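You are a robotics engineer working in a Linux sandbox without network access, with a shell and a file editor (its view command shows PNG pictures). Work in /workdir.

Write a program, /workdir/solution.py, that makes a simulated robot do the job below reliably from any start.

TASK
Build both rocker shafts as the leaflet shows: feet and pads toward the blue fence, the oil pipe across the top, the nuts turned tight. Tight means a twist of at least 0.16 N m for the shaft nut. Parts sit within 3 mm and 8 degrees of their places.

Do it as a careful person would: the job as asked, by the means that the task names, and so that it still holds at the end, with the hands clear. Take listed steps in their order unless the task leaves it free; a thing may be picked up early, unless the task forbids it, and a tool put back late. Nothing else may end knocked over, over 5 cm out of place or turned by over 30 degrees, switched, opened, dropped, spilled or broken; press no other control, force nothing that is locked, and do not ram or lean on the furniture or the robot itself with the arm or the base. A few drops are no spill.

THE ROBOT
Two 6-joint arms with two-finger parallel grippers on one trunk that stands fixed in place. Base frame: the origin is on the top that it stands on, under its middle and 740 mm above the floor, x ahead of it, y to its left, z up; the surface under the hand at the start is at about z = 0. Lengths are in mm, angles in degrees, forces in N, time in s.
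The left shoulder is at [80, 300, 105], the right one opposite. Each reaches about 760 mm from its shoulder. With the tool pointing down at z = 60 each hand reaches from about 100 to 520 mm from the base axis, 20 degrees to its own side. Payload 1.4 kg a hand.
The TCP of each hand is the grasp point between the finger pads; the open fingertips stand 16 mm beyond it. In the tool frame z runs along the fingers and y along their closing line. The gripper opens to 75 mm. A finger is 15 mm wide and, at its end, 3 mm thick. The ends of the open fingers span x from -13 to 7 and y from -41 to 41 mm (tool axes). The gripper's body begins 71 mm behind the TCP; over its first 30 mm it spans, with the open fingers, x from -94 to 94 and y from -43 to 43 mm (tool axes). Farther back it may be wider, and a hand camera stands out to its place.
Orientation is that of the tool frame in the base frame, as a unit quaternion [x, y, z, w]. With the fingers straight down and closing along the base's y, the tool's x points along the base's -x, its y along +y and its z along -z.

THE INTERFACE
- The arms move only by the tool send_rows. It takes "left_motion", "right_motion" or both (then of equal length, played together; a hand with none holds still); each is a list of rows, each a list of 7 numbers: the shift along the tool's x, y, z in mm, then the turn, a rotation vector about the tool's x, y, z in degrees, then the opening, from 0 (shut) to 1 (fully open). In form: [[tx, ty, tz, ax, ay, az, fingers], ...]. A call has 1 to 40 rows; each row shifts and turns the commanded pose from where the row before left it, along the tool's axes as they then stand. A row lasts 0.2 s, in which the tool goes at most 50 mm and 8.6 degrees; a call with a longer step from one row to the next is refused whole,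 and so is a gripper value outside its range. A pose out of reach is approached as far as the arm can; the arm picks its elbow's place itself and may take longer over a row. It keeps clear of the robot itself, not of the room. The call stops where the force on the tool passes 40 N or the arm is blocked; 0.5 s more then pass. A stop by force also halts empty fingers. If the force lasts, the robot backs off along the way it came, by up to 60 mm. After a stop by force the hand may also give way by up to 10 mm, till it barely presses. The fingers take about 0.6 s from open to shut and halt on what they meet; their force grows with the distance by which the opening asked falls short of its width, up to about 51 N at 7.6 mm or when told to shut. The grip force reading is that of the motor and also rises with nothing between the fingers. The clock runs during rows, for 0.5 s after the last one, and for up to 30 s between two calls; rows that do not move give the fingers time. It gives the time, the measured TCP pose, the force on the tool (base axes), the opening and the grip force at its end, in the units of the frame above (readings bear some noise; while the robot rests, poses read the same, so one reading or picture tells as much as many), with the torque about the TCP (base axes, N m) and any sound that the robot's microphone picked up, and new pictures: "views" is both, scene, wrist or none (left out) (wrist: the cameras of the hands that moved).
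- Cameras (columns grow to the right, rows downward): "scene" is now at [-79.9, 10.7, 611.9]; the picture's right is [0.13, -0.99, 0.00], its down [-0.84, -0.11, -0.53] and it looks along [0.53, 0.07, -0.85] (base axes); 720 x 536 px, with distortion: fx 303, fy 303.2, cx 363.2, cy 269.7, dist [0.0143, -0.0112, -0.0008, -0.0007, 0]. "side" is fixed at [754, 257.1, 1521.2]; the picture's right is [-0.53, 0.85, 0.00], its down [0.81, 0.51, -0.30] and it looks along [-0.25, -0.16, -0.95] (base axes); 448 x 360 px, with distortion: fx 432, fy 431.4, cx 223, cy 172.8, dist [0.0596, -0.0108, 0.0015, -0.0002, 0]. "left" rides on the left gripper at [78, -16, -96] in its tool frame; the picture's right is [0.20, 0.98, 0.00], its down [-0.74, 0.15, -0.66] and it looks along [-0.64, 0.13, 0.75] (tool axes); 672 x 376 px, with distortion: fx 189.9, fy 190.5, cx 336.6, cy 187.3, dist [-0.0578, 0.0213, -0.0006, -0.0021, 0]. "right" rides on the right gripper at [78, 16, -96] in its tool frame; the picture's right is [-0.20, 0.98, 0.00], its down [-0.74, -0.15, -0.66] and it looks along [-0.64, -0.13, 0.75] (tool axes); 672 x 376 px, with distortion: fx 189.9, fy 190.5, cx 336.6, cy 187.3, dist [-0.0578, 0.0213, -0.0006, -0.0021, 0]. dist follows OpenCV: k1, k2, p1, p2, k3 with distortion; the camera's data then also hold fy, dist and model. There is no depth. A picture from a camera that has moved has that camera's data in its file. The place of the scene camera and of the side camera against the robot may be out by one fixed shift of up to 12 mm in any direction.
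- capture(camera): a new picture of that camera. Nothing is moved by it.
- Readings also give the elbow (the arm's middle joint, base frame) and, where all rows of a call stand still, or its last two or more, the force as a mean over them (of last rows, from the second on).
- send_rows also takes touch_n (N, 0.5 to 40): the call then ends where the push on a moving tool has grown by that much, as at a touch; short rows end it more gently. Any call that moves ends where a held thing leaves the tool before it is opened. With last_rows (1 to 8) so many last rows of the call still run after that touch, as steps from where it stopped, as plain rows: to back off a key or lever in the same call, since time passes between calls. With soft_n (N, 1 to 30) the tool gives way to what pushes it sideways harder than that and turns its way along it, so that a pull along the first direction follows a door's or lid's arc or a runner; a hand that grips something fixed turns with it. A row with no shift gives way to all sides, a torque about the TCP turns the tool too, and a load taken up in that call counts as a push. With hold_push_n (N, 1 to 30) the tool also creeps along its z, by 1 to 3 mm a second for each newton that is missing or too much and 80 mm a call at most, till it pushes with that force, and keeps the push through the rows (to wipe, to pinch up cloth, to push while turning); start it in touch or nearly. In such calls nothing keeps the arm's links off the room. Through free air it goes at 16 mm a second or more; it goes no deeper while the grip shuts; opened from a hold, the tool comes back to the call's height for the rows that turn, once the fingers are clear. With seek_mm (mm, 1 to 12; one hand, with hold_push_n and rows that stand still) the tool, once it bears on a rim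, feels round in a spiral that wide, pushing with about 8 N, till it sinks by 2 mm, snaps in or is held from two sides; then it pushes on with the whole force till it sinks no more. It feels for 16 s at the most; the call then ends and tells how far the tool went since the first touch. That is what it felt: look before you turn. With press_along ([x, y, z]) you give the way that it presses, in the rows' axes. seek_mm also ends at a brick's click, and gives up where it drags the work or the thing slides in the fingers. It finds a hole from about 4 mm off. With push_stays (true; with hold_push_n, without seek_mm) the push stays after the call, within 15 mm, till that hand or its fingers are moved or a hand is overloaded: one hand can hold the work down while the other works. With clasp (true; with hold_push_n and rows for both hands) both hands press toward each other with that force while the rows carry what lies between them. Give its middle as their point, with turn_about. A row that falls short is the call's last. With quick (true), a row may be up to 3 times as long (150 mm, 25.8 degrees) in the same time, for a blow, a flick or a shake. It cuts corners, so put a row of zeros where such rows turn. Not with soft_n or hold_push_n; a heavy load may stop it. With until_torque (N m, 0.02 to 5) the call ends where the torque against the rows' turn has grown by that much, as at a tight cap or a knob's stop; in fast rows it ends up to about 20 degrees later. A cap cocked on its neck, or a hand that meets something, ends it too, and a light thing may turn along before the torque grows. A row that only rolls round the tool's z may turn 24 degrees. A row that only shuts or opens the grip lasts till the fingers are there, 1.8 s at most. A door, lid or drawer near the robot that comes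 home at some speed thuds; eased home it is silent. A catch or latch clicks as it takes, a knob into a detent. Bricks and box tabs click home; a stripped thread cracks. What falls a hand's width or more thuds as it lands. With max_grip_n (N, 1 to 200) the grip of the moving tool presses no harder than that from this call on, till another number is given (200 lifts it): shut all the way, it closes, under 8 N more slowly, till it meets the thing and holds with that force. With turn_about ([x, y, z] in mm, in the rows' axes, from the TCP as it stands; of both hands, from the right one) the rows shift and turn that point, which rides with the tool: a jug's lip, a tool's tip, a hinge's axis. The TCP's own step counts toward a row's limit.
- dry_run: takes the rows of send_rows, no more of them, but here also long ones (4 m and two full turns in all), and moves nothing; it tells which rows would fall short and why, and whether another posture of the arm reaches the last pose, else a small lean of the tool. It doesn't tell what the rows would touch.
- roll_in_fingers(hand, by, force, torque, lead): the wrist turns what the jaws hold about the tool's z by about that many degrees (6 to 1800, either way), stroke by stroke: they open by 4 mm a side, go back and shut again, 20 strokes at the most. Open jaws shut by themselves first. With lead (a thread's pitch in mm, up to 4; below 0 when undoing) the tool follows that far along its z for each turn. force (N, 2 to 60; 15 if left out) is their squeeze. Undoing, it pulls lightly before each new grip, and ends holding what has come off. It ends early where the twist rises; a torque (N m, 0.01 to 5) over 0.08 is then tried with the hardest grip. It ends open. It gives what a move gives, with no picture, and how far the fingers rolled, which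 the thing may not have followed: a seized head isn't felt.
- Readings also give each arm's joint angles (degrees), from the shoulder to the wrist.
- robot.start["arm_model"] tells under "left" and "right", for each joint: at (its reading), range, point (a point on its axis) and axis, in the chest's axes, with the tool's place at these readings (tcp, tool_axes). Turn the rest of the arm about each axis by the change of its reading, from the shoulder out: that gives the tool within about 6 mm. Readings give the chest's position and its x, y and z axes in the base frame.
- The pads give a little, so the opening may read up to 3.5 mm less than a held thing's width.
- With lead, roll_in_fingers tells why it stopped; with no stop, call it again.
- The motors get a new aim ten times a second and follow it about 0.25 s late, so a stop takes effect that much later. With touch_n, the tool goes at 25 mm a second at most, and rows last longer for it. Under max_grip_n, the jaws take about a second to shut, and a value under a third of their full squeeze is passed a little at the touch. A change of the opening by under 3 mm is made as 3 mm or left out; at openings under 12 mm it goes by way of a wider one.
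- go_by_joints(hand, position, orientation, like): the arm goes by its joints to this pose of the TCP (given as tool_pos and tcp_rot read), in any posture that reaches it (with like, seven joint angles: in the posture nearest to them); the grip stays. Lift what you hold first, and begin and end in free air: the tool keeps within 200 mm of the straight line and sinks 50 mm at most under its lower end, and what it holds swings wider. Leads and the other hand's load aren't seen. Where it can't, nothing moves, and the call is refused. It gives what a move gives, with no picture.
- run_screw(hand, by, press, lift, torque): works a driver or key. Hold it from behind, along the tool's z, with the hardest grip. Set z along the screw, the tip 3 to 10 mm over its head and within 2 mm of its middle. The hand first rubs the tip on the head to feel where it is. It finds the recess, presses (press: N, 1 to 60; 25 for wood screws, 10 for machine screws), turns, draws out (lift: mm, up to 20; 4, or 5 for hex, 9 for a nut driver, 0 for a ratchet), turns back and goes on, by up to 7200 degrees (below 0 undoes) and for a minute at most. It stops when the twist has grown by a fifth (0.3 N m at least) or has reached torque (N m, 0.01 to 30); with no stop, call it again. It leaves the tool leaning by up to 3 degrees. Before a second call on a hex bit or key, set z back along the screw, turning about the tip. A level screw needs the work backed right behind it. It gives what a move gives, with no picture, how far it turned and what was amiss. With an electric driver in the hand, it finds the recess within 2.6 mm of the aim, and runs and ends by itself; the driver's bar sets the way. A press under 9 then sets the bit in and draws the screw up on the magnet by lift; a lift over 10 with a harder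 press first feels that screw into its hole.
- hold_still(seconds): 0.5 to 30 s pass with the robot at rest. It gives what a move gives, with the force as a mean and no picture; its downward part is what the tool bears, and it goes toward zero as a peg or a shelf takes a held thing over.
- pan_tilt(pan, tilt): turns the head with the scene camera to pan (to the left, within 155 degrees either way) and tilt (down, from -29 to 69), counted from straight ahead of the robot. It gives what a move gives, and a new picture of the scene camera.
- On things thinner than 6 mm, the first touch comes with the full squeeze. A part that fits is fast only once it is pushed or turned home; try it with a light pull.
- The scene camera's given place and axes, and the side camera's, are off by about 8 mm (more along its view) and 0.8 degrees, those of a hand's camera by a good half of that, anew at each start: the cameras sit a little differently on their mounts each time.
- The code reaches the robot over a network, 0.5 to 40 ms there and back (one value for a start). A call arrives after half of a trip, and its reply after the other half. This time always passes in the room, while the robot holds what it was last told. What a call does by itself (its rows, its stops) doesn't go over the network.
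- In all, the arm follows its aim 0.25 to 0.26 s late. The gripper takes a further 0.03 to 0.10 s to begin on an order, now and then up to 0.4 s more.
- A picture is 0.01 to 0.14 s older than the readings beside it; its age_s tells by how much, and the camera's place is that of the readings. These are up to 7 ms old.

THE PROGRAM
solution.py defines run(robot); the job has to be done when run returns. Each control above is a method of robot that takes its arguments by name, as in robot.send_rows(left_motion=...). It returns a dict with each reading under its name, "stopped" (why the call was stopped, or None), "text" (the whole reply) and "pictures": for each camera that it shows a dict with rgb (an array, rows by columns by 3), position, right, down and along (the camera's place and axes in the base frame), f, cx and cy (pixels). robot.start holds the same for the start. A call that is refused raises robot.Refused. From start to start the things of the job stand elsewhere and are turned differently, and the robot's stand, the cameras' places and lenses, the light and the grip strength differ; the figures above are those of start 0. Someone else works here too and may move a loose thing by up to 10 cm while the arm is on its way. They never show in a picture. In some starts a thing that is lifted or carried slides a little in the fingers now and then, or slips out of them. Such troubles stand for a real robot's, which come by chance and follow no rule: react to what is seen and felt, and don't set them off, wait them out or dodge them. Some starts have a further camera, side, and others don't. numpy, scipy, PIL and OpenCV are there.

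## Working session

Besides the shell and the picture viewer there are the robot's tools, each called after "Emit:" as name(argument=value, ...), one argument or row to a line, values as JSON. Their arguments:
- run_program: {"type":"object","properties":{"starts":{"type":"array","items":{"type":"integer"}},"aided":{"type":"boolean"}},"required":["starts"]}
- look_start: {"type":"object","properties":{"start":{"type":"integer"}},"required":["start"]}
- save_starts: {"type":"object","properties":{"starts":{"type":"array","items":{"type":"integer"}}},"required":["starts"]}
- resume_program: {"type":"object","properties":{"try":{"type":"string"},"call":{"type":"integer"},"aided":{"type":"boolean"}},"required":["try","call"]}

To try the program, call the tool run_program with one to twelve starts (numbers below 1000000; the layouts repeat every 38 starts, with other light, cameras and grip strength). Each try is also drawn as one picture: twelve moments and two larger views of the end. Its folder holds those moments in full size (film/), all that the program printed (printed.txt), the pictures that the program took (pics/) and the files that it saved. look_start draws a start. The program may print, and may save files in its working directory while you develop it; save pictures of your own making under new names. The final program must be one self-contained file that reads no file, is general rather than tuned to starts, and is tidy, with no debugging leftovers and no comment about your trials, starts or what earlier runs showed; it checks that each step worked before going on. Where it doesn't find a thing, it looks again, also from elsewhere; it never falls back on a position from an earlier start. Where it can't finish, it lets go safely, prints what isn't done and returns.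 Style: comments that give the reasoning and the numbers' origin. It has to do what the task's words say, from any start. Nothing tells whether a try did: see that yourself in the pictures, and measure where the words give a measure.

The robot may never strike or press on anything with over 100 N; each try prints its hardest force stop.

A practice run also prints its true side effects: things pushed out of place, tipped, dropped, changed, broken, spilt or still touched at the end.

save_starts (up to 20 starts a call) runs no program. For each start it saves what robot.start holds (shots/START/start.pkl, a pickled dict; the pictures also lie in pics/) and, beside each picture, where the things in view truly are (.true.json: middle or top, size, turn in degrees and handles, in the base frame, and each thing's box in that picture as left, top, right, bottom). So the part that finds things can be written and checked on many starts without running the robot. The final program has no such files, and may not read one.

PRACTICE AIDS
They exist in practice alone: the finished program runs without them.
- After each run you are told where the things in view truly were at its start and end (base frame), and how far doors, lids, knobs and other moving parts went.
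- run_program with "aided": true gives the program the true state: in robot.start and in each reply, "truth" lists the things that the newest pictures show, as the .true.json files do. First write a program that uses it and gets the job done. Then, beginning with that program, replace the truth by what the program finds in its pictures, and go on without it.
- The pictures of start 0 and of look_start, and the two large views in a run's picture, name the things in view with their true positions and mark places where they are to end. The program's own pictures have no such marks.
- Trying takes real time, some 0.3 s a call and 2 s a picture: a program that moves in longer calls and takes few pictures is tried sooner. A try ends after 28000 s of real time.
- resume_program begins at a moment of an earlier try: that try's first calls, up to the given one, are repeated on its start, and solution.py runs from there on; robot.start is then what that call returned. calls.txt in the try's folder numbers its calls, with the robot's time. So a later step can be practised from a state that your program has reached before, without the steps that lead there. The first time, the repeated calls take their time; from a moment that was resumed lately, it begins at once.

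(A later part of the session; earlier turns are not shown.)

```bash
cd /workdir; cat src/a_geometry.py src/b_shapes.py src/c_parts.py
```

```text
from collections import Counter
from itertools import product
from operator import itemgetter

import cv2
import numpy as np
from scipy.sparse.csgraph import dijkstra
from scipy.spatial.transform import Rotation

# ----------------------------------------------------------------------------
# Geometry. Poses are 4 x 4 matrices; lengths are in mm and angles in degrees.
# ----------------------------------------------------------------------------
inv = np.linalg.inv
norm = np.linalg.norm


def pose(rot=None, at=(0, 0, 0)):
    rot = np.eye(3) if rot is None else np.asarray(rot)
    at = np.asarray(at, float)
    out = np.zeros(np.broadcast_shapes(rot.shape[:-2], at.shape[:-1]) + (4, 4))
    out[..., :3, :3], out[..., :3, 3], out[..., 3, 3] = rot, at, 1
    return out


def turn(axis, angle):
    """Rotation(s) about the axis 0, 1 or 2."""
    a = np.radians(angle)
    i, j = (axis + 1) % 3, (axis + 2) % 3
    out = np.zeros(np.shape(a) + (3, 3))
    out[..., axis, axis] = 1
    out[..., i, i] = out[..., j, j] = np.cos(a)
    out[..., j, i], out[..., i, j] = np.sin(a), -np.sin(a)
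    return out


def flat(x, y, z=0.0, yaw=0.0):
    """The pose of something that lies level."""
    return pose(turn(2, yaw), np.stack(np.broadcast_arrays(x, y, z), -1))


def nudge(v):
    """The pose of a shift v[:3] and a rotation vector v[3:]."""
    v = np.asarray(v, float)
    return pose(Rotation.from_rotvec(v[..., 3:], degrees=True).as_matrix(), v[..., :3])


def rotvec(rot):
    return Rotation.from_matrix(rot).as_rotvec(degrees=True)


def six(frame):
    """The inverse of nudge."""
    return np.concatenate([frame[..., :3, 3], rotvec(frame[..., :3, :3])], -1)


def place(frame, points):
    """Points of a frame (or of a stack of frames) in the frame above it."""
    return points @ np.swapaxes(frame[..., :3, :3], -1, -2) + frame[..., None, :3, 3]


def shifted(frame, by):
    out = frame.copy()
    out[..., :3, 3] += by
    return out


def slid(frame, x, y, yaw):
    """The frame, shifted over the bench and turned about the upright through its origin."""
    spot = pose(at=frame[:3, 3])
    return spot @ flat(x, y, 0, yaw) @ inv(spot) @ frame


def lowest(frames, balls):
    """The height of the lowest of a frame's balls (x, y, z, radius)."""
    return (frames[..., 2, :3] @ balls[:, :3].T - balls[:, 3]).min(-1) + frames[..., 2, 3]


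def yaw_of(frame):
    return np.degrees(np.arctan2(frame[..., 1, 0] - frame[..., 0, 1],
                                 frame[..., 0, 0] + frame[..., 1, 1]))


def lean_of(frame):
    return np.degrees(np.arccos(np.clip(frame[..., 2, 2], -1, 1)))


def wrap(angle, period=360.0):
    return (angle + period / 2) % period - period / 2


def attitude(heading, pitch):
    """Fingers down, then swung toward the heading by pitch: the closing line stays level."""
    return turn(2, heading) @ turn(1, 180.0 - np.asarray(pitch))


def heading_of(tool):
    """The way that the hand faces; the closing line lies across it."""
    return np.degrees(np.arctan2(-tool[..., 0, 1], tool[..., 1, 1]))


def between(a, b, steps):
    """Poses on the straight way from a (left out) to b."""
    t = np.arange(1, steps + 1)[:, None] / steps
    swing = Rotation.from_rotvec(t * rotvec(a[:3, :3].T @ b[:3, :3]), degrees=True)
    return pose(a[:3, :3] @ swing.as_matrix(), a[:3, 3] + t * (b[:3, 3] - a[:3, 3]))


# ----------------------------------------------------------------------------
# The arm's kinematics, with the lengths that robot.start["arm_model"] gives.
# Joints: base yaw, shoulder, elbow, wrist pitch, wrist yaw, roll; the same signs for both arms.
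# ----------------------------------------------------------------------------
SIDE = {"left": 1, "right": -1}
OTHER = {"left": "right", "right": "left"}
BASE = {hand: np.array([60.0, 300.0 * side, 0.0]) for hand, side in SIDE.items()}
SHOULDER = (20.0, 105.0)            # out from the base axis, and up
UPPER_ARM, FOREARM, WRIST = 264.0, 252.2, 74.0
FOREARM_CRANK = 13.76               # the forearm's line against the elbow's reading
TCP_FROM_WRIST = np.array([43.95, 0.0, 166.3])   # the fingers stand off the roll axis
JOINT_LOW = np.array([-148.0, -88, 2, -88, -88, -118])
JOINT_HIGH = np.array([148.0, 118, 175, 88, 88, 118])


def links(hand, q):
    """The shoulder, elbow and wrist points and the tool's pose for joint angles q[..., 6]."""
    q = np.asarray(q, float)
    yaw = turn(2, q[..., 0])

    def along(angle, length):
        return (yaw @ turn(1, angle))[..., 2] * length

    shoulder = BASE[hand] + yaw @ np.array([SHOULDER[0], 0, SHOULDER[1]])
    elbow = shoulder + along(q[..., 1], UPPER_ARM)
    wrist = elbow + along(q[..., 1] + q[..., 2] - FOREARM_CRANK, FOREARM)
    pitch = q[..., 1:4].sum(-1)
    pivot = wrist + along(pitch, WRIST)
    rot = yaw @ turn(1, pitch) @ turn(0, q[..., 4]) @ turn(2, q[..., 5])
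    return shoulder, elbow, wrist, pivot, pose(rot, pivot + rot @ TCP_FROM_WRIST)


def forward(hand, q):
    return links(hand, q)[-1]


def inverse(hand, tool):
    """Joint angles for tool poses; out of reach the elbow comes out stretched."""
    rot = tool[..., :3, :3]
    pivot = tool[..., :3, 3] - rot @ TCP_FROM_WRIST - BASE[hand]
    yaw = np.degrees(np.arctan2(pivot[..., 1], pivot[..., 0]))
    local = turn(2, -yaw) @ rot
    pitch = np.degrees(np.arctan2(local[..., 0, 2], local[..., 2, 2])) % 360
    side = -np.degrees(np.arcsin(np.clip(local[..., 1, 2], -1, 1)))
    roll = np.degrees(np.arctan2(local[..., 1, 0], local[..., 1, 1]))
    radius = np.hypot(pivot[..., 0], pivot[..., 1])
    out = radius - SHOULDER[0] - WRIST * np.sin(np.radians(pitch))
    up = pivot[..., 2] - SHOULDER[1] - WRIST * np.cos(np.radians(pitch))
    cosine = (out ** 2 + up ** 2 - UPPER_ARM ** 2 - FOREARM ** 2) / (2 * UPPER_ARM * FOREARM)
    bend = np.arccos(np.clip(cosine, -1, 1))
    lean = np.degrees(np.arctan2(out, up)
                      - np.arctan2(FOREARM * np.sin(bend), UPPER_ARM + FOREARM * np.cos(bend)))
    elbow = np.degrees(bend) + FOREARM_CRANK
    return np.stack([yaw, lean, elbow, pitch - lean - elbow, side, roll], -1)


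def leeway(q):
    """How many degrees the joints keep from the nearest limit."""
    angles = np.radians([q[..., 1], q[..., 1] + q[..., 2] - FOREARM_CRANK, q[..., 1:4].sum(-1)])
    radius = SHOULDER[0] + np.tensordot([UPPER_ARM, FOREARM, WRIST], np.sin(angles), 1)
    # A stretched elbow and a wrist over the base axis are singular, so they count as limits. So does
    # the fold of elbow and wrist from which dry_run tells that the arm would meet itself.
    return np.min([np.minimum(q - JOINT_LOW, JOINT_HIGH - q).min(-1), q[..., 2] - FOREARM_CRANK - 12,
                   (radius - 50) / 4, 167 - q[..., 2] - q[..., 3] / 2], 0)


def gravity_levers(hand, q):
    """What gravity does at each joint, from rough link weights (in kg m)."""
    q = np.asarray(q, float)
    shoulder, elbow, wrist, pivot, tool = links(hand, q)
    yaw = turn(2, q[..., 0])
    across = yaw[..., 1]
    grip = pivot + tool[..., :3, :3] @ np.array([5.0, 0, 70])
    masses = [(1.4, (shoulder + elbow) / 2), (1.0, (elbow + wrist) / 2), (0.4, wrist),
              (0.4, pivot), (0.7, grip)]
    joints = [(shoulder, across, 0), (elbow, across, 1), (wrist, across, 3),
              (pivot, (yaw @ turn(1, q[..., 1:4].sum(-1)))[..., 0], 4), (pivot, tool[..., :3, 2], 4)]
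    out = [sum(m * (np.cross(at - point, [0, 0, -1]) * axis).sum(-1) for m, at in masses[first:])
           for point, axis, first in joints]
    return np.stack([0 * out[0]] + out, -1) / 1000


# Roughly how many mm the fingertips travel for a degree of each joint.
JOINT_TRAVEL = np.array([7.0, 8, 7, 4.5, 3.2, 1.5])


class Chain:
    """Where an arm truly is for given joint readings: a Kalman filter fed by its own camera.

    The state is the base's error (6), the joints' offsets (6), their give under gravity (6), a
    shift of the tool (3) and a local rest (6) that fades as the arm moves on. The spreads are
    those of fits to many views of the fixture; the wrist's offsets are by far the largest.
    """
    SPREAD = np.array([12, 12, 6, 0.6, 0.6, 2, 0.1, 0.3, 0.3, 3, 2, 4, 0.01, 0.2, 0.2, 2, 2, 2,
                       2, 1, 4, 0.6, 0.6, 0.6, 0.15, 0.15, 0.15])
    GIVE = np.array([0, 0.35, 0.2, 3, 4, 0])     # degrees per kg m
    LOCAL = slice(21, 27)

    def __init__(self, hand):
        self.hand = hand
        self.state, self.covariance = np.zeros(len(self.SPREAD)), np.diag(self.SPREAD ** 2)

    def parts(self, q, state):
        """The base's correction, the joints' errors and the tool's correction."""
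        base = pose(at=BASE[self.hand]) @ nudge(state[..., :6]) @ pose(at=-BASE[self.hand])
        errors = state[..., 6:12] + (self.GIVE + state[..., 12:18]) * gravity_levers(self.hand, q)
        return base, errors, pose(at=state[..., 18:21]) @ nudge(state[..., self.LOCAL])

    def links(self, q):
        """The links in the arm's own frame, and that frame."""
        base, errors, tip = self.parts(q, self.state)
        *points, tool = links(self.hand, q + errors)
        return (*points, tool @ tip, base)

    def tool(self, q, state=None):
        base, errors, tip = self.parts(q, self.state if state is None else state)
        return base @ forward(self.hand, q + errors) @ tip

    def solve(self, tool):
        """The joint readings that bring the tool to these poses."""
        base, _, tip = self.parts(np.zeros(6), self.state)
        true = inverse(self.hand, inv(base) @ tool @ inv(tip))
        return true - self.parts(true - self.state[6:12], self.state)[1]

    def slopes(self, q):
        return six(inv(self.tool(q)) @ self.tool(q, self.state + 0.01 * np.eye(len(self.state)))).T / 0.01

    def doubt(self, q):
        """The covariance of the tool's pose, as a nudge."""
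        slopes = self.slopes(q)
        return slopes @ self.covariance @ slopes.T

    def learn(self, q, found, covariance):
        """Take in a picture's verdict: the tool's nudge and the covariance that is left of doubt."""
        doubt = self.doubt(q)
        gain = self.covariance @ self.slopes(q).T @ inv(doubt)
        self.state = self.state + gain @ found
        self.covariance = self.covariance - gain @ (doubt - covariance) @ gain.T

    def moved(self, distance):
        keep = np.ones(len(self.state))
        keep[self.LOCAL] = np.exp(-distance / 200)
        self.state = self.state * keep
        self.covariance = (self.covariance * np.outer(keep, keep)
                           + np.diag((1 - keep ** 2) * self.SPREAD ** 2))


# ----------------------------------------------------------------------------
# Shapes: the edges that a camera can see of a thing, and the solids that hide edges.
# ----------------------------------------------------------------------------
def circle(x, y, radius, count=16):
    a = np.arange(count) * 2 * np.pi / count
    return np.c_[x + radius * np.cos(a), y + radius * np.sin(a)]


class Shape:
    """Edge points with their tangents. Where radii isn't 0 the point is on a round bar's axis."""

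    def __init__(self):
        self.points, self.tangents, self.radii = np.zeros((0, 3)), np.zeros((0, 3)), np.zeros(0)
        self.solids = []

    def add(self, points, tangents, radius=0.0):
        self.points = np.vstack([self.points, points])
        self.tangents = np.vstack([self.tangents, np.broadcast_to(tangents, np.shape(points))])
        self.radii = np.r_[self.radii, np.broadcast_to(radius, len(points))]

    def line(self, a, b, count, radius=0.0):
        a, b = np.array(a, float), np.array(b, float)
        self.add(a + (np.arange(count)[:, None] + 0.5) / count * (b - a), (b - a) / norm(b - a), radius)

    def arc(self, x, y, z, radius, count, start=0, end=360):
        a = np.radians(start + (np.arange(count) + 0.5) / count * (end - start))
        self.add(np.c_[x + radius * np.cos(a), y + radius * np.sin(a), z + 0 * a],
                 np.c_[-np.sin(a), np.cos(a), 0 * a])

    def rod(self, a, b, radius, count):
        """A round bar: its two outlines depend on where it is seen from."""
        for signed in {radius, -radius}:
            self.line(a, b, count, signed)

    def prism(self, outline, low, high):
        """An upright convex solid (outline counter-clockwise), kept as half spaces."""
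        q = np.array(outline, float)
        side = np.roll(q, -1, 0) - q
        n = np.c_[side[:, 1], -side[:, 0]] / norm(side, axis=1)[:, None]
        self.solids.append(np.vstack([np.c_[n, 0 * n[:, 0], (n * q).sum(1)],
                                      [0, 0, 1, high], [0, 0, -1, -low]]))

    def box(self, x0, x1, y0, y1, z0, z1, bevel, counts, foot=False):
        """A box. Of edges rounded by a bevel only the outline shows."""
        def corners(inset):
            return [(x0 + inset, y0 + inset), (x1 - inset, y0 + inset),
                    (x1 - inset, y1 - inset), (x0 + inset, y1 - inset)]

        self.prism(corners(0.2 * bevel), z0 + 0.2 * bevel, z1 - 0.2 * bevel)
        ends = corners(bevel)
        for i, (a, b) in enumerate(zip(ends, ends[1:] + ends[:1])):
            for z in (z1 - bevel, z0 + bevel)[:1 + foot]:
                self.rod((*a, z), (*b, z), bevel, counts[i % 2])
            self.rod((*a, z0 + bevel), (*a, z1 - bevel), bevel, counts[2])

    def edges(self, eye):
        toward = eye - self.points
        toward -= self.tangents * (toward * self.tangents).sum(1, keepdims=True)
        far = norm(toward, axis=1, keepdims=True) + 1e-9
        radii = self.radii[:, None]
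        near = np.minimum(np.abs(radii) / far, 1.0)
        return self.points + (np.abs(radii) * near * toward + radii * np.sqrt(1 - near ** 2)
                              * np.cross(self.tangents, toward)) / far, self.tangents

    def hides(self, eye, points, shrink=0.4):
        """Which of the points lie behind one of the solids."""
        hidden = np.zeros(len(points), bool)
        for planes in self.solids:
            room = planes[:, 3] - shrink - planes[:, :3] @ eye
            rate = (points - eye) @ planes[:, :3].T
            t = room / np.where(np.abs(rate) < 1e-9, 1e-9, rate)
            enter = np.where(rate <= -1e-9, t, -np.inf).max(1)
            leave = np.where(rate > -1e-9, t, np.inf).min(1)
            hidden |= (enter < leave) & (enter < 1) & (leave > 0)
        return hidden


def in_sight(eye, points, blockers, shrink=0.4):
    """Which points none of the blockers, (shape, pose) pairs, hides."""
    shown = np.ones(len(points), bool)
    for shape, frame in blockers:
        back = inv(frame)
        shown &= ~shape.hides(place(back, eye[None])[0], place(back, points), shrink)
    return shown


# The fixture, measured from hand camera pictures. Its origin is on the bench midway between the
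# shafts; x runs along the fence from the IN shaft to the EX shaft, y toward the fence.
SHAFT_X = (-65.0, 65.0)
PLATE = (-135.1, 124.9, -44.4, 75.2, 2.1, 11.7)     # x0, x1, y0, y1, z0, z1; between its bevels
FENCE = (-129.8, 115.7, 30.1, 38.9, 12.0, 151.1)
BLOCK = (-24.2, 24.2, -22.8, 24.5, 12.0, 34.1)      # under each shaft
BOLT_X, BOLT_Y = (-122.0, 112.0), (-32.1, 63.0)
SEAT_Z, SHOULDER_Z, STUD_TOP = 40.0, 146.0, 176.1
SHAFT_RADIUS, STUD_RADIUS = 9.8, 5.37


def fixture_shape(stacks=(SEAT_Z, SEAT_Z)):
    """stacks: how high the two shafts are covered by parts."""
    shape = Shape()
    shape.box(*PLATE, 0, (24, 12, 1), foot=True)
    shape.box(*FENCE, 4.2, (24, 1, 14))
    shape.line((FENCE[0] + 3, FENCE[2], 14.2), (FENCE[1] - 3, FENCE[2], 14.2), 16)
    for x in BOLT_X:                                # the washers of the front bolts
        shape.arc(x, BOLT_Y[0], 15.4, 8.25, 12)
    for x, stack in zip(SHAFT_X, stacks):
        shape.box(x + BLOCK[0], x + BLOCK[1], *BLOCK[2:], 0, (5, 5, 2))
        shape.arc(x, 0, 36.8, 15, 12)               # the foot of the boss that the parts sit on
        shape.prism(circle(x, 0, SHAFT_RADIUS), BLOCK[5], SHOULDER_Z)
        shape.prism(circle(x, 0, STUD_RADIUS), SHOULDER_Z, STUD_TOP)
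        if stack < SHOULDER_Z - 12:
            shape.rod((x, 0, stack + 5), (x, 0, SHOULDER_Z - 3), SHAFT_RADIUS,
                      int((SHOULDER_Z - stack) / 6))
            shape.arc(x, 0, SHOULDER_Z, 9.45, 12)
        if stack < STUD_TOP - 12:
            shape.rod((x, 0, max(stack, SHOULDER_Z) + 4), (x, 0, STUD_TOP - 3), STUD_RADIUS, 8)
            shape.arc(x, 0, STUD_TOP, 5.05, 8)
    return shape


# A finger's outline in the tool frame, measured from the hand cameras: at each z its thickness
# (on the flat face toward the camera, at x = 5.7) and the x of its curved back.
FINGER_Z = np.array([16.0, 8, 0, -10, -25, -40])
FINGER_THICK = np.array([3.0, 4.44, 5.88, 7.52, 13.53, 19.78])
FINGER_BACK = np.array([-2.0, -12.19, -20.21, -28.7, -41.73, -54.52])
FINGER_FACE = 5.7


def finger_outline(side, gap):
    outer = np.c_[FINGER_FACE + 0 * FINGER_Z, side * (gap / 2 + FINGER_THICK), FINGER_Z]
    inner = np.c_[FINGER_BACK, side * (gap / 2 + 0.051 * (16 - FINGER_Z)), FINGER_Z]
    return outer, inner


def finger_shape(gap):
    shape = Shape()
    for side in (-1, 1):
        outer, inner = finger_outline(side, gap)
        shape.line((FINGER_FACE, side * gap / 2, 16), outer[0], 3)
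        for i in range(5):
            shape.line(outer[i], outer[i + 1], 4)
            if i:
                shape.line(inner[i], inner[i + 1], 4)
    return shape


# ----------------------------------------------------------------------------
# The parts, measured from hand camera pictures. A part's origin is the middle of its bore's lower
# end (the pipe's: midway between its eyes), and in its place it has the fixture's axes.
# ----------------------------------------------------------------------------
PITCHES = (*range(5, 50, 5), 48)    # beyond that the camera would touch the bench


class Hold:
    """A way to hold a part; tool is the tool's pose in the part's frame."""

    def __init__(self, x, y, toe, heading, off, pitch, width):
        heading = heading + off
        self.pitch, self.width, self.toe, self.middle = pitch, width, toe, np.array([x, y, toe + 6, 1])
        self.awkward = 0.1 * abs(off)
        rot = attitude(heading, pitch)
        # The fingers' lowest corner lies so far behind (x, y) that the pads are centred on it.
        corner = np.array([x, y, toe]) - (8 - 0.22 * pitch) * turn(2, heading)[:, 0]
        self.tool = pose(rot, corner - rot @ (FINGER_FACE, 0, FINGER_Z[0]))

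    def at(self, frames):
        """The tool's poses for a part that lies at frames; the fingertips stay over the bench."""
        tools = frames @ self.tool
        tools[..., 2, 3] += np.maximum(0, -self.toe - frames[..., 2, 3])
        return tools


class Kind:
    """period: the turn after which it looks the same (0 for round parts).

    discs (x, y, radius, top) cover it from above. A grip is (x, y, heading, play, width): the
    fingers close across the heading, which may be off by play before they touch the part elsewhere.
    toe is the fingertips' height over the part's underside. pinches (x, y, z, heading, roll, width)
    are all the lines along which fingers could close on it, if only to shift it on the bench.
    downs are its directions that may point down after a fall, unless it looks upright again.
    """

    def __init__(self, name, height, period, toe, discs, grips, pinches, downs):
        self.name, self.height, self.period = name, height, period
        self.middle = max(height / 2, toe + 5)
        self.turns = np.arange(0, 360, period or 15)
        self.holds = [Hold(x, y, toe, heading, off, pitch, width) for x, y, heading, play, width in grips
                      for off in np.unique(np.linspace(-play, play, 5)) for pitch in PITCHES]
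        self.discs, self.pinches, self.shape = np.array(discs, float), np.array(pinches, float), Shape()
        self.bores, self.face = [], np.zeros((0, 3))    # face: points on its top, to read its colour at
        self.balls = np.array([(x + u, y + v, z, size) for x, y, radius, top in self.discs
                               for size in [min(4, top / 2)] for z in {size, top - size}
                               for u, v in circle(0, 0, radius - size, 8 if radius > 9 else 1 + 3 * (radius > 5))])
        self.centre = (self.balls[:, :3].min(0) + self.balls[:, :3].max(0)) / 2
        self.radius = (norm(self.balls[:, :3] - self.centre, axis=1) + self.balls[:, 3]).max()
        self.rests = []         # its poses with the centre over the origin
        for down in [(0, 0, -1), *downs]:
            rest = pose(Rotation.align_vectors([(0, 0, -1)], [down])[0].as_matrix()) @ pose(at=-self.centre)
            self.rests.append(shifted(rest, (0, 0, -lowest(rest, self.balls))))

    def blocks(self, frame):
        """Posts that cover it, however it lies."""
        x, y, radius, top = self.discs.T
        cos, sin = abs(frame[2, 2]), norm(frame[2, :2])
        return [post(u, v, r + sin * h, w + cos * h + sin * r)
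                for (u, v, w), r, h in zip(place(frame, np.c_[x, y, top / 2]), radius, top / 2)]

    def gaps(self, balls):
        """How far balls of its own frame keep from it; below 0 inside."""
        x, y, radius, top = self.discs.T
        side = np.hypot(balls[..., :1] - x, balls[..., 1:2] - y) - radius
        return corner_gap(side, np.abs(balls[..., 2:3] - top / 2) - top / 2).min(-1) - balls[..., 3]

    def ring(self, x, outer, bore, low, high, arcs=((0, 360),)):
        for start, end in arcs:
            self.shape.arc(x, 0, high, outer, (end - start) // 15, start, end)
            self.shape.arc(x, 0, low, outer, (end - start) // 24, start, end)
        for z in (low, high):
            self.shape.arc(x, 0, z, bore, 16)
        self.shape.rod((x, 0, low), (x, 0, high), outer + 0.25, int((high - low) / 4) + 1)
        self.shape.prism(circle(x, 0, outer, 24), low, high)
        self.bores.append((x, bore))
        self.face = np.vstack([self.face, np.c_[circle(x, 0, 0.4 * bore + 0.6 * outer), np.full(16, high)]])

    def wall(self, a, b, low, high, count):
        self.shape.line((*a, high), (*b, high), count)
        self.shape.line((*a, low), (*b, low), (count + 1) // 2)


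def make_round(name, outer, height, toe):
    kind = Kind(name, height, 0, toe, [(0, 0, outer, height)], [(0, 0, 0, 0, 2 * outer)],
                [(0, 0, height / 2, 0, 0, 2 * outer)], [(0, 1, 0)] if height > 10 else [])
    kind.ring(0, outer - 0.15, 10.3, 0.3, height - 0.3)
    return kind


def make_pedestal():
    kind = Kind("pedestal", 22, 360, 5,
                [(0, 0, 17, 22), (-9, 20, 9, 22), (9, 20, 9, 22), (0, 20, 9, 22),
                 (-19, 25.4, 4, 22), (19, 25.4, 4, 22)],
                [(0, 0, 90, 10, 34), (0, 0, 270, 12, 34), (0, 6, 0, 0, 46.4), (0, 6, 180, 0, 46.4)],
                [(0, 0, 11, 90, 0, 34), (0, 6, 11, 0, 0, 46.4)], [(0, 1, 0), (1, -0.25, 0)])
    kind.ring(0, 16.75, 10.45, 0.2, 21.9, ((135, 405),))
    kind.shape.prism([(-22.9, 21.7), (22.9, 21.7), (22.9, 29.4), (-22.9, 29.4)], 0, 21.9)
    kind.shape.prism([(-12.9, 12), (12.9, 12), (17.1, 21.7), (-17.1, 21.7)], 0, 21.9)
    kind.wall((-22.9, 29.4), (22.9, 29.4), 0, 21.9, 12)
    for s in (-1, 1):
        outline = [(s * 12.9, 12), (s * 17.1, 21.7), (s * 22.9, 21.7), (s * 22.9, 29.4)]
        for a, b in zip(outline, outline[1:]):
            kind.wall(a, b, 0, 21.9, 2)
        for corner in outline[2:]:
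            kind.shape.line((*corner, 0), (*corner, 21.9), 3)
    return kind


def make_rocker(name, length):
    pad = 8 - length
    kind = Kind(name, 16, 360, 3.5,
                [(0, 0, 17, 16), (-22, 0, 9.5, 15), (-34, 0, 8, 15), (pad, 5.5, 9.5, 15), (22, 0, 9, 15),
                 (36, 0, 8, 16), (36, -12, 7, 15), (36, 15, 5, 13)],
                [(0, 0, 0, 25, 34), (0, 0, 180, 25, 34)],
                [(0, 0, 8, heading, 0, 34) for heading in (-20, 0, 20)]
                + [(-34, 0, 8, 0, 0, 15), (pad, 5.5, 8, 0, 0, 17.5), (22, 0, 8, 0, 0, 17),
                   (-22, 0, 8, 0, 90, 13), (0, 0, 8, 0, 90, 16)], [(0, 0, 1), (0, 1, 0), (-0.1, -1, 0)])
    kind.ring(0, 16.7, 10.3, 0.3, 15.7, ((42, 138), (222, 318)))
    shape = kind.shape
    shape.prism([(-length, -3.6), (-12, -10.5), (-12, 10.5), (-length, 3.6)], 1.5, 14.2)
    shape.prism([(12, -10.7), (29, -6.8), (29, 6.8), (12, 10.7)], 1.5, 14.2)
    shape.prism(circle(pad, 6.2, 7.9), 1.5, 14.2)
    shape.prism([(29, -7), (43, -7), (43, 7), (29, 7)], 1.5, 14.2)
    kind.face = np.array([(x, y, 14.2) for x in np.linspace(pad, 26, 12) for y in (-2, 2) if abs(x) > 17])
    kind.wall((-length, -3.6), (-13, -10.4), 1.5, 14.2, 12)
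    kind.wall((-13, 10.4), (pad + 9, 6.2), 1.5, 14.2, 8)
    kind.wall((-length, -3.6), (-length, 6.2), 1.5, 14.2, 2)
    for z in (1.5, 14.2):
        shape.arc(pad, 6.2, z, 7.9, 8, 0, 180)
    shape.line((-length, -3.6, 1.5), (-length, -3.6, 14.2), 3)
    for s in (-1, 1):
        kind.wall((13, s * 10.5), (26, s * 7.4), 1.5, 14.2, 4)
    shape.rod((36, -5, 8), (36, 6, 8), 6.8, 3)      # the adjuster's boss, and its screw
    shape.rod((36, 8, 8), (36, 17, 8), 3.9, 3)
    for y in (-18, 20.3):
        shape.line((34, y, 8), (38, y, 8), 2)
    return kind


def make_pipe():
    kind = Kind("pipe", 8, 180, 10,
                [(s * x, 0, r, top) for s in (-1, 1) for x, r, top in (
                    (65, 14, 8), (47, 5, 8), (38, 5, 9), (29, 5, 17), (20, 5, 24), (12, 5, 24), (4, 5, 24))],
                [(0, 0, 0, 0, 8)],
                [(x, 0, z, 0, roll, 8) for x, z in ((0, 19.5), (42, 4)) for roll in range(0, 180, 20)]
                + [(65, 0, 4, heading, 0, 27.5) for heading in (-40, -20, 0, 20, 40)], [(0, 0.81, 0.59)])
    kind.shape.rod((-19, 0, 19.5), (19, 0, 19.5), 4, 10)
    for s in (-1, 1):
        kind.ring(s * 65, 13.6, 6.65, 0.3, 7.7)
        kind.shape.prism([(s * 44 + u, v) for u, v in ((-9, -3), (9, -3), (9, 3), (-9, 3))], 1, 6)
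        kind.shape.rod((s * 50, 0, 4), (s * 37, 0, 4), 4, 3)
        kind.shape.rod((s * 33, 0, 6.2), (s * 23, 0, 17.3), 4, 3)
    return kind


def make_nut():
    kind = Kind("nut", 15, 60, 4, [(0, 0, 11.5, 15)], [(0, 0, 0, 0, 19)], [(0, 0, 8, 0, 0, 19), (0, 0, 8, 30, 0, 22)],
                [(0, 1, 0.12), (0, 0, 1)])
    corners = circle(0, 0, 10.9, 6)
    kind.shape.prism(corners, 0, 15)
    kind.bores, kind.face = [(0, 5.55)], np.c_[circle(0, 0, 7.8), np.full(16, 15)]
    for z in (0, 15):
        kind.shape.arc(0, 0, z, 5.55, 12)
    kind.shape.arc(0, 0, 0.6, 11.2, 14)             # the flange
    for a, b in zip(corners, np.roll(corners, 1, 0)):
        kind.shape.line((*a, 15), (*b, 15), 4)
        kind.shape.line((*a, 2), (*a, 15), 2)
    return kind


PEDESTAL, PIPE, NUT = make_pedestal(), make_pipe(), make_nut()
INLET, EXHAUST = make_rocker("inlet rocker", 59.6), make_rocker("exhaust rocker", 51.6)
WASHER, SLEEVE = make_round("washer", 16, 4, -4), make_round("sleeve", 14, 24, 6)
KINDS = (PEDESTAL, INLET, EXHAUST, WASHER, SLEEVE, PIPE, NUT)
RACK_Z = 12.0       # the washers lie on the ridges of a rack
```

```bash
cd /workdir; cat src/d_vision.py src/e_room.py
```

```text
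# ----------------------------------------------------------------------------
# Pictures, and the fitting of shapes to their edges.
# ----------------------------------------------------------------------------
class View:
    """A picture. frame is the camera's pose as read; mask marks where the robot is in the way."""

    def __init__(self, picture):
        self.rgb = np.ascontiguousarray(picture["rgb"])
        self.focal = np.array([picture["f"], picture.get("fy", picture["f"])], float)
        self.centre = np.array([picture["cx"], picture["cy"]]) - 0.5   # from the first pixel's middle
        self.dist = np.array(picture.get("dist", np.zeros(5)), float)
        u, _, v = np.linalg.svd(np.array([picture[k] for k in ("right", "down", "along")]).T)
        self.frame = pose(u @ v, picture["position"])
        self.mask = np.ones(self.rgb.shape[:2], np.uint8)
        self.mask[2:-2, 2:-2] = 0
        # Logarithms make edges independent of the light's strength and colour. The channels are
        # brightness, red against green and blue against green; 25 damps the grain in the dark.
        log = np.log(cv2.GaussianBlur(self.rgb.astype(np.float32), (0, 0), 0.6) + 25)
        self.tones = np.dstack([log.mean(2), 2 * (log[..., 0] - log[..., 1]),
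                                1.5 * (log[..., 2] - log[..., 1])])
        self.slants = {}

    def pixels(self, points):
        """Where points of the camera's frame are in the picture."""
        depth = np.maximum(points[..., 2], 1e-3)
        x, y = points[..., 0] / depth, points[..., 1] / depth
        r = np.minimum(x * x + y * y, 6.0)
        k1, k2, p1, p2, k3 = self.dist
        gain = 1 + r * (k1 + r * (k2 + r * k3))
        bent = np.stack([x * gain + 2 * p1 * x * y + p2 * (r + 2 * x * x),
                         y * gain + p1 * (r + 2 * y * y) + 2 * p2 * x * y], -1)
        return np.clip(bent * self.focal + self.centre, -9000, 9000)

    def project(self, points):
        return self.pixels(place(inv(self.frame), points.reshape(-1, 3))).reshape(
            points.shape[:-1] + (2,))

    def on_level(self, pixels, z):
        """Where the rays through these pixels meet the height z."""
        matrix = np.array([[self.focal[0], 0, self.centre[0]],
                           [0, self.focal[1], self.centre[1]], [0, 0, 1]])
        plane = cv2.undistortPoints(np.array(pixels, float).reshape(-1, 1, 2), matrix, self.dist)
        rays = np.c_[plane.reshape(-1, 2), np.ones(len(plane))] @ self.frame[:3, :3].T
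        eye = self.frame[:3, 3]
        return eye + rays * (z - eye[2]) / np.minimum(rays[:, 2:], -1e-3)

    def shows(self, pixels):
        return sample(self.mask, pixels, cv2.INTER_NEAREST, 1) == 0

    def cover(self, points):
        """Mask the convex hull of points of the camera's frame."""
        points = points[points[:, 2] > 0.3 * norm(points, axis=1)]
        if len(points) > 2:
            hull = cv2.convexHull(np.round(self.pixels(points)).astype(np.int32))
            cv2.fillConvexPoly(self.mask, hull, 1)

    def cover_blocks(self, blocks):
        """Mask things that stand on the bench."""
        for x, y, cos, sin, half_x, half_y, radius, top in blocks:
            rim = circle(0, 0, radius + 1.5, 12)
            rim = (rim + np.sign(rim + 1e-6) * (half_x, half_y)) @ [[cos, sin], [-sin, cos]] + (x, y)
            self.cover(place(inv(self.frame), np.vstack(
                [np.c_[rim, np.full(12, z)] for z in np.linspace(0, top, 2 + int(top / 40))])))

    def cover_balls(self, balls):
        corners = np.array(list(product((-0.7, 0.7), repeat=3)))
        for ball in balls:
            self.cover(place(inv(self.frame), ball[:3] + ball[3] * np.vstack([corners, np.eye(3), -np.eye(3)])))

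    def cover_gripper(self, mount, gap):
        to_camera = inv(mount)
        for side in (-1, 1):
            outer, inner = finger_outline(side, gap)
            y = side * gap / 2
            rim = np.vstack([[(6, y + side * 28, -75), (6, y + side * 28, -52)], outer[::-1],
                             [(FINGER_FACE, y, 16)], inner, [(-90, y, -68), (0, y, -75)]])
            rim = np.round(self.pixels(place(to_camera, rim))).astype(np.int32)
            cv2.fillPoly(self.mask, [rim], 1)
            cv2.polylines(self.mask, [rim], True, 1, 3)
        self.cover(place(to_camera, np.array(list(product(
            np.linspace(-94, 8, 8), np.linspace(-68, 68, 9), (-64, -95, -125))))))

    def slant(self, blur):
        """The edges' direction as a doubled angle, of length near 1 on any clear edge."""
        if blur not in self.slants:
            gx = cv2.Sobel(self.tones, -1, 1, 0, scale=1 / 8)
            gy = cv2.Sobel(self.tones, -1, 0, 1, scale=1 / 8)
            xx, yy, xy = (gx * gx).sum(2), (gy * gy).sum(2), (gx * gy).sum(2)
            field = np.dstack([xx - yy, 2 * xy]) / (xx + yy + 0.03 ** 2)[..., None]
            self.slants[blur] = cv2.GaussianBlur(field, (0, 0), blur)
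        return self.slants[blur]

    def steps(self, pixels, normals, reach):
        """The three strongest edges along each normal: their offsets (px) and strengths."""
        s = np.arange(-reach - 1, reach + 1.01, 0.5)
        line = pixels[:, None] + s[:, None] * normals[:, None]
        beside = (normals[:, ::-1] * [-1, 1])[:, None]
        profile = sum(sample(self.tones, line + k * beside) for k in (-1, 0, 1)) / 3
        rise = norm(profile[:, 2:] - profile[:, :-2], axis=2)
        a, b, c = rise[:, :-2], rise[:, 1:-1], rise[:, 2:]
        peaks = np.where((b > a) & (b >= c), b, 0)
        offsets = s[2:-2] + 0.5 * np.clip(0.5 * (a - c) / np.minimum(a - 2 * b + c, -1e-6), -0.5, 0.5)
        best = np.argsort(-peaks, 1)[:, :3]
        return np.take_along_axis(offsets, best, 1), np.take_along_axis(peaks, best, 1)


def sample(image, pixels, how=cv2.INTER_LINEAR, outside=0):
    """The image's values at pixels[..., 2]."""
    points = np.asarray(pixels, np.float32).reshape(-1, 2)
    rows = np.zeros((len(points) // 1024 + 1, 1024, 2), np.float32)   # remap wants a 2-D block
    rows.reshape(-1, 2)[:len(points)] = points
    values = cv2.remap(image, rows, None, how, borderValue=outside)
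    return values.reshape((-1,) + image.shape[2:])[:len(points)].reshape(
        np.shape(pixels)[:-1] + image.shape[2:])


class Fit:
    """Fits a shape's pose in the camera's frame, frame_of(x), to the edges of a view.

    x has the prior mean 0 and the given covariance. blockers are (shape, pose) pairs, in the
    shape's own frame, that may hide its edges.
    """

    def __init__(self, view, shape, frame_of, covariance, blockers=()):
        self.view, self.shape, self.frame_of, self.blockers = view, shape, frame_of, blockers
        self.prior = np.diag(np.square(covariance)) if np.ndim(covariance) == 1 else covariance
        self.x = np.zeros(len(self.prior))
        self.support, self.count, self.information = 0.0, 0, 0 * self.prior
        self.matches = (np.zeros((0, 2)), np.zeros(0))

    def visible(self, x):
        """The edge points in sight, their pixels and their normals in the picture."""
        frame = self.frame_of(x)
        eye = inv(frame)[:3, 3]
        points, tangents = self.shape.edges(eye)
        seen = place(frame, points)
        pixels = self.view.pixels(seen)
        keep = (seen[:, 2] > 15) & self.view.shows(pixels)
        points, tangents, pixels = points[keep], tangents[keep], pixels[keep]
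        keep = ~self.shape.hides(eye, points) & in_sight(eye, points, self.blockers, -0.7)
        run = self.view.pixels(place(frame, points + 0.1 * tangents)) - pixels
        run /= norm(run, axis=1)[:, None] + 1e-12
        return points[keep], pixels[keep], (run[:, ::-1] * [-1, 1])[keep]

    def search(self, rounds=((4, 3000, 1.2), (2.5, 1500, 0.5), (1.5, 1000, 0.2))):
        """Try poses drawn from the prior on blurred edges, ever closer round the best."""
        draw = np.random.default_rng(0)
        root = np.linalg.cholesky(self.prior)
        for blur, count, spread in rounds:
            points, _, normals = self.visible(self.x)
            if len(points) < 8:
                break
            points, normals = points[::len(points) // 150 + 1], normals[::len(points) // 150 + 1]
            doubled = np.c_[normals[:, 0] ** 2 - normals[:, 1] ** 2, 2 * normals.prod(1)]
            tries = self.x + spread * draw.normal(size=(count, len(self.x))) @ root.T
            tries[0] = self.x
            pixels = self.view.pixels(place(self.frame_of(tries), points))
            score = (sample(self.view.slant(blur), pixels) * doubled).sum(2).mean(1)
            self.x = tries[score.argmax()]
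        return self

    def refine(self, widths=(3, 2.2, 1.6, 1.2, 0.9, 0.7, 0.6, 0.6)):
        """Gauss-Newton steps; each point is drawn to the edges within a shrinking width (px)."""
        pull = inv(self.prior)
        for width in widths:
            points, pixels, normals = self.visible(self.x)
            self.count = len(points)
            if self.count < 8:
                self.support = 0.0
                break
            offsets, strengths = self.view.steps(pixels, normals, np.ceil(2.5 * width + 1))
            shares = np.minimum(strengths, 0.3) ** 2 * np.exp(-0.5 * (offsets / (1.5 * width)) ** 2)
            total = shares.sum(1)
            miss = (shares * offsets).sum(1) / (total + 1e-9)
            trust = total / (total + 0.008)
            moved = self.view.pixels(place(self.frame_of(self.x + 0.01 * np.eye(len(self.x))), points))
            slope = ((moved - pixels) * normals).sum(2).T / 0.01
            # Neighbouring points err alike, so each counts as if it were twice as far off.
            weights = trust / (2 * width) ** 2
            self.information = slope.T @ (slope * weights[:, None])
            self.x = self.x + np.linalg.solve(self.information + pull,
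                                              slope.T @ (weights * miss) - pull @ self.x)
            self.support, self.matches = trust.mean(), (pixels, trust)
        return self

    def evidence(self):
        """About how many pixels of edge the pose explains, less those that it wrongly expects."""
        pixels, trust = self.matches
        crowd = np.exp(-0.5 * (norm(pixels[:, None] - pixels, axis=2) / 1.2) ** 2).sum(1)
        return ((trust - 0.4) / crowd).sum()

    def covariance(self):
        return inv(self.information + inv(self.prior))


def nominal_mount(hand):
    """The hand camera's pose in the tool frame, as the readings have it."""
    s = -SIDE[hand]
    u, _, v = np.linalg.svd([[-0.2026 * s, -0.7388, -0.6427], [0.9793, -0.1527 * s, -0.133 * s],
                             [0, -0.6563, 0.7545]])
    return pose(u @ v, (78, 16.3 * s, -96.9))


def fit_mount(view, hand, gap):
    """Where the camera truly sits on the hand, from the outline of the open fingers."""
    nominal = nominal_mount(hand)
    fit = Fit(view, finger_shape(gap), lambda x: inv(nominal @ nudge(x)),
              [2.8, 2.8, 6, 0.25, 0.25, 0.25]).search().refine()
    return nominal @ nudge(fit.x), fit.support


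def colour_classes(view):
    """Masks of the bench's green, the fence's blue and what is dark."""
    bright, red, blue = np.moveaxis(cv2.GaussianBlur(view.tones, (0, 0), 1.0), -1, 0)
    greenish = (red < -0.2) & (blue < 0.05)
    level = [np.median(c[greenish]) if greenish.any() else 0 for c in (bright, red, blue)]
    is_blue = (blue - level[2] > 0.25) & (red - level[1] < 0.1)
    is_green = (np.abs(red - level[1]) < 0.2) & (np.abs(blue - level[2]) < 0.15)
    is_dark = (bright < level[0] - 0.35) & (red - level[1] > 0.2)
    return is_green, is_blue, is_dark


def find_fixture(view):
    """From a head camera picture: how well the fixture's edges are met, its pose, and the camera's error."""
    green, blue, dark = colour_classes(view)
    count, labels, stats, middles = cv2.connectedComponentsWithStats(blue.astype(np.uint8))
    # Probes: blue on the fence's face, dark on the plate before it, green round the plate.
    probes = [(blue, [(x, 31, z) for x in (-125, -110, -30, -10, 10, 30, 95, 111)
                      for z in (40, 70, 100, 125, 141)]),
              (dark, [(x, y, 10) for x in (-128, -105, -25, 0, 25, 105) for y in (-38, -15, 15)]),
              (green, [(x, -55, 0) for x in range(-130, 131, 26)]
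               + [(x, y, 0) for x in (-148, 138) for y in (-40, -15, 10)]
               + [(x, 36, 165) for x in range(-120, 111, 30)])]
    best = (0.0, None)
    for k in np.argsort(-stats[1:, cv2.CC_STAT_AREA])[:4] + 1:
        near = view.on_level([middles[k]], 80)[0]
        if stats[k, cv2.CC_STAT_AREA] < 150 or norm(near[:2]) > 1000:
            continue
        x, y, yaw = [g.ravel() for g in np.meshgrid(
            np.arange(-100, 101, 8.0), np.arange(-100, 101, 8.0), np.arange(-180, 1, 5.0))]
        frames = flat(near[0] + x, near[1] + y, 0, yaw)
        score = sum(sample(cv2.GaussianBlur(mask.astype(np.float32), (0, 0), 1.5),
                           view.project(place(frames, np.array(points, float)))).mean(1)
                    for mask, points in probes)
        if score.max() > best[0]:
            best = (score.max(), frames[score.argmax()])
    if best[0] < 1.5:
        return 0.0, None, None
    # Free: the fixture's x, y and yaw, and the camera's own error (8 mm, 0.8 degrees).
    fit = Fit(view, fixture_shape(), lambda x: inv(view.frame @ nudge(x[..., 3:])) @ best[1]
              @ flat(x[..., 0], x[..., 1], 0, x[..., 2]), [10, 10, 4, 5, 5, 9, 0.5, 0.5, 0.5])
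    fit.search(((2, 3000, 0.7), (1.2, 2000, 0.3))).refine((1.5, 1.2, 1, 0.8, 0.7, 0.6, 0.6))
    return fit.support, best[1] @ flat(*fit.x[:2], 0, fit.x[2]), nudge(fit.x[3:])


# ----------------------------------------------------------------------------
# The room: what the arms must keep clear of, and ways through it.
# ----------------------------------------------------------------------------
def block(frame, x0, x1, y0, y1, top, radius=0.0):
    """Something that stands on the bench: a rectangle of the frame, widened by radius."""
    x, y, _ = place(frame, np.array([[(x0 + x1) / 2, (y0 + y1) / 2, 0]]))[0]
    yaw = np.radians(yaw_of(frame))
    return (x, y, np.cos(yaw), np.sin(yaw), (x1 - x0) / 2, (y1 - y0) / 2, radius, top)


def post(x, y, radius, top):
    return (x, y, 1.0, 0.0, 0.0, 0.0, radius, top)


def corner_gap(a, b):
    """The signed distance from a corner, for points that lie a and b outside its two faces."""
    return np.hypot(np.maximum(a, 0), np.maximum(b, 0)) + np.minimum(np.maximum(a, b), 0)


def block_gaps(blocks, balls):
    """The distance from the nearest block for each of balls[..., (x, y, z, radius)]."""
    x, y, z, size = (np.ascontiguousarray(balls[..., k], np.float32) for k in range(4))
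    gaps = np.full(x.shape, 99.0, np.float32)
    if not x.size:
        return gaps
    low, high, lowest = [(v - size).min() for v in (x, y)], [(v + size).max() for v in (x, y)], (z - size).min()
    for bx, by, cos, sin, half_x, half_y, radius, top in np.array(blocks, np.float32):
        reach = half_x + half_y + radius + 40
        if lowest > top + 40 or not (low[0] - reach < bx < high[0] + reach
                                     and low[1] - reach < by < high[1] + reach):
            continue
        u = np.abs((x - bx) * cos + (y - by) * sin) - half_x
        v = np.abs((y - by) * cos - (x - bx) * sin) - half_y
        gaps = np.minimum(gaps, corner_gap(corner_gap(u, v) - radius, z - top) - size)
    return gaps


def shut_fingers():
    """Both fingers as small balls (x, y, z, radius) along their edges, in the tool frame."""
    balls = []
    for z in (14.5, 8, 1, -7, -16, -25, -34, -43, -52, -61, -70):
        thick = np.interp(-z, [*-FINGER_Z, 52], [*FINGER_THICK, 28]) - 1.5
        back = np.interp(-z, [*-FINGER_Z, 70], [*FINGER_BACK, -90]) + 1.5
        face = FINGER_FACE - 1
        section = [(face, thick), (back, 1.5 + 0.05 * (16 - z))]
        if z < 5:
            section += [(face, 1.5), ((face + back) / 2, 0.5 * thick + 2)]
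        if z < -20:
            section += [(face, thick / 2), (0.75 * face + 0.25 * back, 0.75 * thick + 1),
                        (0.25 * face + 0.75 * back, 0.25 * thick + 3)]
        balls += [(x, side * y, z, 1.5) for x, y in section for side in (-1, 1)]
    return np.array(balls)


FINGERS = shut_fingers()


def finger_balls(gap, balls=FINGERS):
    """Balls of the shut fingers at this opening, or at each of these openings."""
    return balls + np.sign(balls[:, 1:2]) * np.multiply.outer(gap, [[0, 0.5, 0, 0]])


def body_balls(hand):
    """The gripper's body (x from -94 to 8, y within 43, from z = -71 back), camera and wrist."""
    camera = nominal_mount(hand)[:3, 3]
    balls = [(x, y, -84, 14) for x in (-80, -61, -43, -24, -6) for y in (-30, -10, 10, 30)]
    balls += [(-44.5, 0, z, r) for z, r in ((-122, 48), (-150, 38), (-175, 38))]
    balls += [(*camera, 21)] + [(x, camera[1] * x / 78, -108, 13) for x in (18, 38, 58)]
    return np.array(balls, float)


def carried(frames, balls):
    """Balls of a frame (or of a stack of frames) in the frame above it."""
    at = place(frames, balls[..., :3])
    return np.concatenate([at, np.broadcast_to(balls[..., 3:], at.shape[:-1] + (1,))], -1)


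def arm_balls(chain, q):
    """The gripper's body, then the links, in the arm's own frame."""
    shoulder, elbow, wrist, pivot, tool, _ = chain.links(q)
    # The motor of the wrist's yaw stands out along that joint's axis.
    motor = pivot + 80 / WRIST * np.cross(pivot - wrist, turn(2, q[:, 0])[..., 1])
    crank = elbow - 60 * (turn(2, q[:, 0]) @ turn(1, q[:, 1] + q[:, 2]))[..., 0]    # where the forearm begins
    arm = [np.c_[a + t * (b - a), np.full(len(a), r)] for a, b, r, shares in (
        (shoulder, elbow, 45, (0.25, 0.5, 0.75, 1)), (crank, wrist, 42, (0, 0.25, 0.5, 0.75, 1)),
        (wrist, pivot, 38, (0.5, 1)), (pivot, motor, 36, (0.6, 1))) for t in shares]
    return np.concatenate([carried(tool, body_balls(chain.hand)), np.stack(arm, 1)], 1)


def segment_gaps(a, b, balls):
    """The distances of balls[n, m] from the segments a[n] to b[n]."""
    along, offset = (b - a)[:, None], balls[..., :3] - a[:, None]
    share = np.clip((offset * along).sum(-1) / (along ** 2).sum(-1), 0, 1)
    return norm(offset - share[..., None] * along, axis=-1) - balls[..., 3]


PARKING = {hand: np.array([100.0 * side, -10, 100, 85, 0, 0]) for hand, side in SIDE.items()}   # turned aside
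MAST = [post(0, 0, 35, 700), post(0, 0, 50, 75)]
TRUNK = MAST + [post(*base[:2], 48, 140) for base in BASE.values()]
# The robot won't let a hand come as near to its own base as it could; these bounds are dry_run's.
KEEP_OUT = {hand: [post(*base[:2], 64, 140), block(pose(at=base), -25, 25, -85, 85, 70, 15)]
            for hand, base in BASE.items()}


class Room:
    """Blocks on the bench. big(balls) tells the distance from the large things round it, and
    setbacks are the (hand, pose) pairs from which something has gone wrong."""

    def __init__(self, blocks, big=None, setbacks=()):
        self.blocks, self.big, self.setbacks = list(blocks), big, setbacks

    def dislike(self, chain, tools):
        """What is taken off the mark of poses within about 30 mm and 20 degrees of a setback."""
        offs = [six(inv(tool) @ tools) / (30, 30, 30, 20, 20, 20)
                for hand, tool in self.setbacks if hand == chain.hand]
        return sum(8 * np.exp(-(off ** 2).sum(-1)) for off in offs)

    def gaps(self, balls, bench=True):
        gaps = block_gaps(self.blocks, balls)
        if self.big is not None:
            gaps = np.minimum(gaps, self.big(balls))
        return np.minimum(gaps, balls[..., 2] - balls[..., 3]) if bench else gaps

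    def bulk(self, chain, q):
        """How far the gripper's body and the arm keep from the room and from the robot."""
        shoulder, elbow, *_, base = chain.links(q)
        every = arm_balls(chain, q)
        body = every[:, :len(body_balls(chain.hand))]
        other = OTHER[chain.hand]
        own = np.minimum(block_gaps(KEEP_OUT[chain.hand], body), segment_gaps(shoulder, elbow, body) - 50)
        return np.minimum(own.min(1), np.min([
            self.gaps(carried(base, every)), block_gaps(MAST + [post(*BASE[other][:2], 56, 140)], every),
            segment_gaps(*links(other, PARKING[other][None])[:2], every) - 50], (0, 2)))

    def tips(self, chain, tool, balls, bench=True):
        """How far the fingers, or what they hold, keep from the room and from the robot."""
        balls = carried(tool, balls)
        own = carried(inv(chain.links(np.zeros(6))[-1]), balls)
        return np.minimum(self.gaps(balls, bench), block_gaps(TRUNK + KEEP_OUT[chain.hand], own)).min(-1)

    def clearance(self, chain, q, balls):
        return np.minimum(self.bulk(chain, q), self.tips(chain, chain.tool(q), balls))


def joint_line(a, b, step):
    steps = int(norm((b - a) * JOINT_TRAVEL) / step) + 1
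    return a + (b - a) * np.arange(steps + 1)[:, None] / steps


def find_way(room, chain, start, goal, balls, margin=22.0):
    """Joint postures from start to goal with clear straight joint moves between them, or None.

    Near an end that is itself closer than the margin, the way need only open out from it.
    """
    ends = np.array([start, goal])
    end_gaps = room.clearance(chain, ends, balls)

    def clear(a, b):
        line = joint_line(a, b, 12)
        apart = norm((line[:, None] - ends) * JOINT_TRAVEL, axis=2)
        need = np.minimum((end_gaps - 1 + 0.12 * np.maximum(apart - 15, 0)).min(1), margin)
        return leeway(line).min() > min(0, leeway(ends).min() - 1) and all(
            (room.clearance(chain, line[part], balls) >= need[part]).all()
            for part in (slice(1, None, 4), slice(None)))

    if clear(start, goal):
        return [start, goal]
    # Stops on the way: the ends raised and drawn in, and postures scattered round the direct line.
    draw = np.random.default_rng(0)
    stops = [q + (0, -back, back - lift - fold, fold, 0, 0) for q in (start, (start + goal) / 2, goal)
             for back in (0, 12, 28) for lift in (0, 10, 22, 38) for fold in (0, -15)]
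    stops += [np.r_[q[0], bent, q[4:]] for q in np.linspace(start, goal, 6)
              for bent in ((-12, 85, 75), (5, 60, 70), (20, 45, 55))]
    stops += list(start + draw.random((160, 1)) * (goal - start) + (0, -12, -5, -5, 0, 0)
                  + draw.normal(size=(160, 6)) * (22, 20, 20, 18, 15, 25))
    stops = np.clip(stops, JOINT_LOW + (3, 45, 28, 3, 3, 3), JOINT_HIGH - 3)
    stops = stops[(room.clearance(chain, stops, balls) > margin + 4) & (leeway(stops) > 2)]
    nodes = np.vstack([ends, stops])
    lengths = norm((nodes[:, None] - nodes) * JOINT_TRAVEL, axis=2)
    lengths = 20 + lengths + lengths ** 2 / 300     # short legs are the likelier to be clear
    checked = set()
    for _ in range(1500):   # the shortest way so far is checked, and blocked legs are struck out
        total, before = dijkstra(lengths, indices=0, return_predecessors=True)
        if not np.isfinite(total[1]):
            break
        way = [1]
        while way[-1]:
            way.append(before[way[-1]])
        blocked = [leg for leg in zip(way, way[1:]) if leg not in checked and not clear(*nodes[list(leg)])]
        checked.update(zip(way, way[1:]))
        for leg in blocked:
            lengths[leg] = lengths[leg[::-1]] = np.inf
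        if not blocked:
            stops, way = list(nodes[way]), [start]
            while len(stops) > 1:   # stops that aren't needed are left out
                k = next((k for k in range(len(stops) - 2) if clear(way[-1], stops[k])), len(stops) - 2)
                way.append(stops[k])
                stops = stops[:k + 1]
            return way
    return None


def fixture_blocks(fixture):
    """The plate and its bolts, the fence with the ribs behind it (as steps), the shafts' blocks."""
    x0, x1, y0, y1, _, top = FENCE
    return ([block(fixture, *PLATE[:4], PLATE[5]), block(fixture, x0, x1, y0, y1, top)]
            + [block(fixture, x, x, y, y, 22, 8.5) for x in BOLT_X for y in BOLT_Y]
            + [block(fixture, x0, x1, y0, y, z) for y, z in ((46, 125), (57, 92), (68, 58))]
            + [block(fixture, x + BLOCK[0], x + BLOCK[1], *BLOCK[2:4], SEAT_Z) for x in SHAFT_X])


def shaft_blocks(fixture, x):
    return [block(fixture, x, x, 0, 0, SHOULDER_Z, SHAFT_RADIUS),
            block(fixture, x, x, 0, 0, STUD_TOP, STUD_RADIUS + 1)]
```

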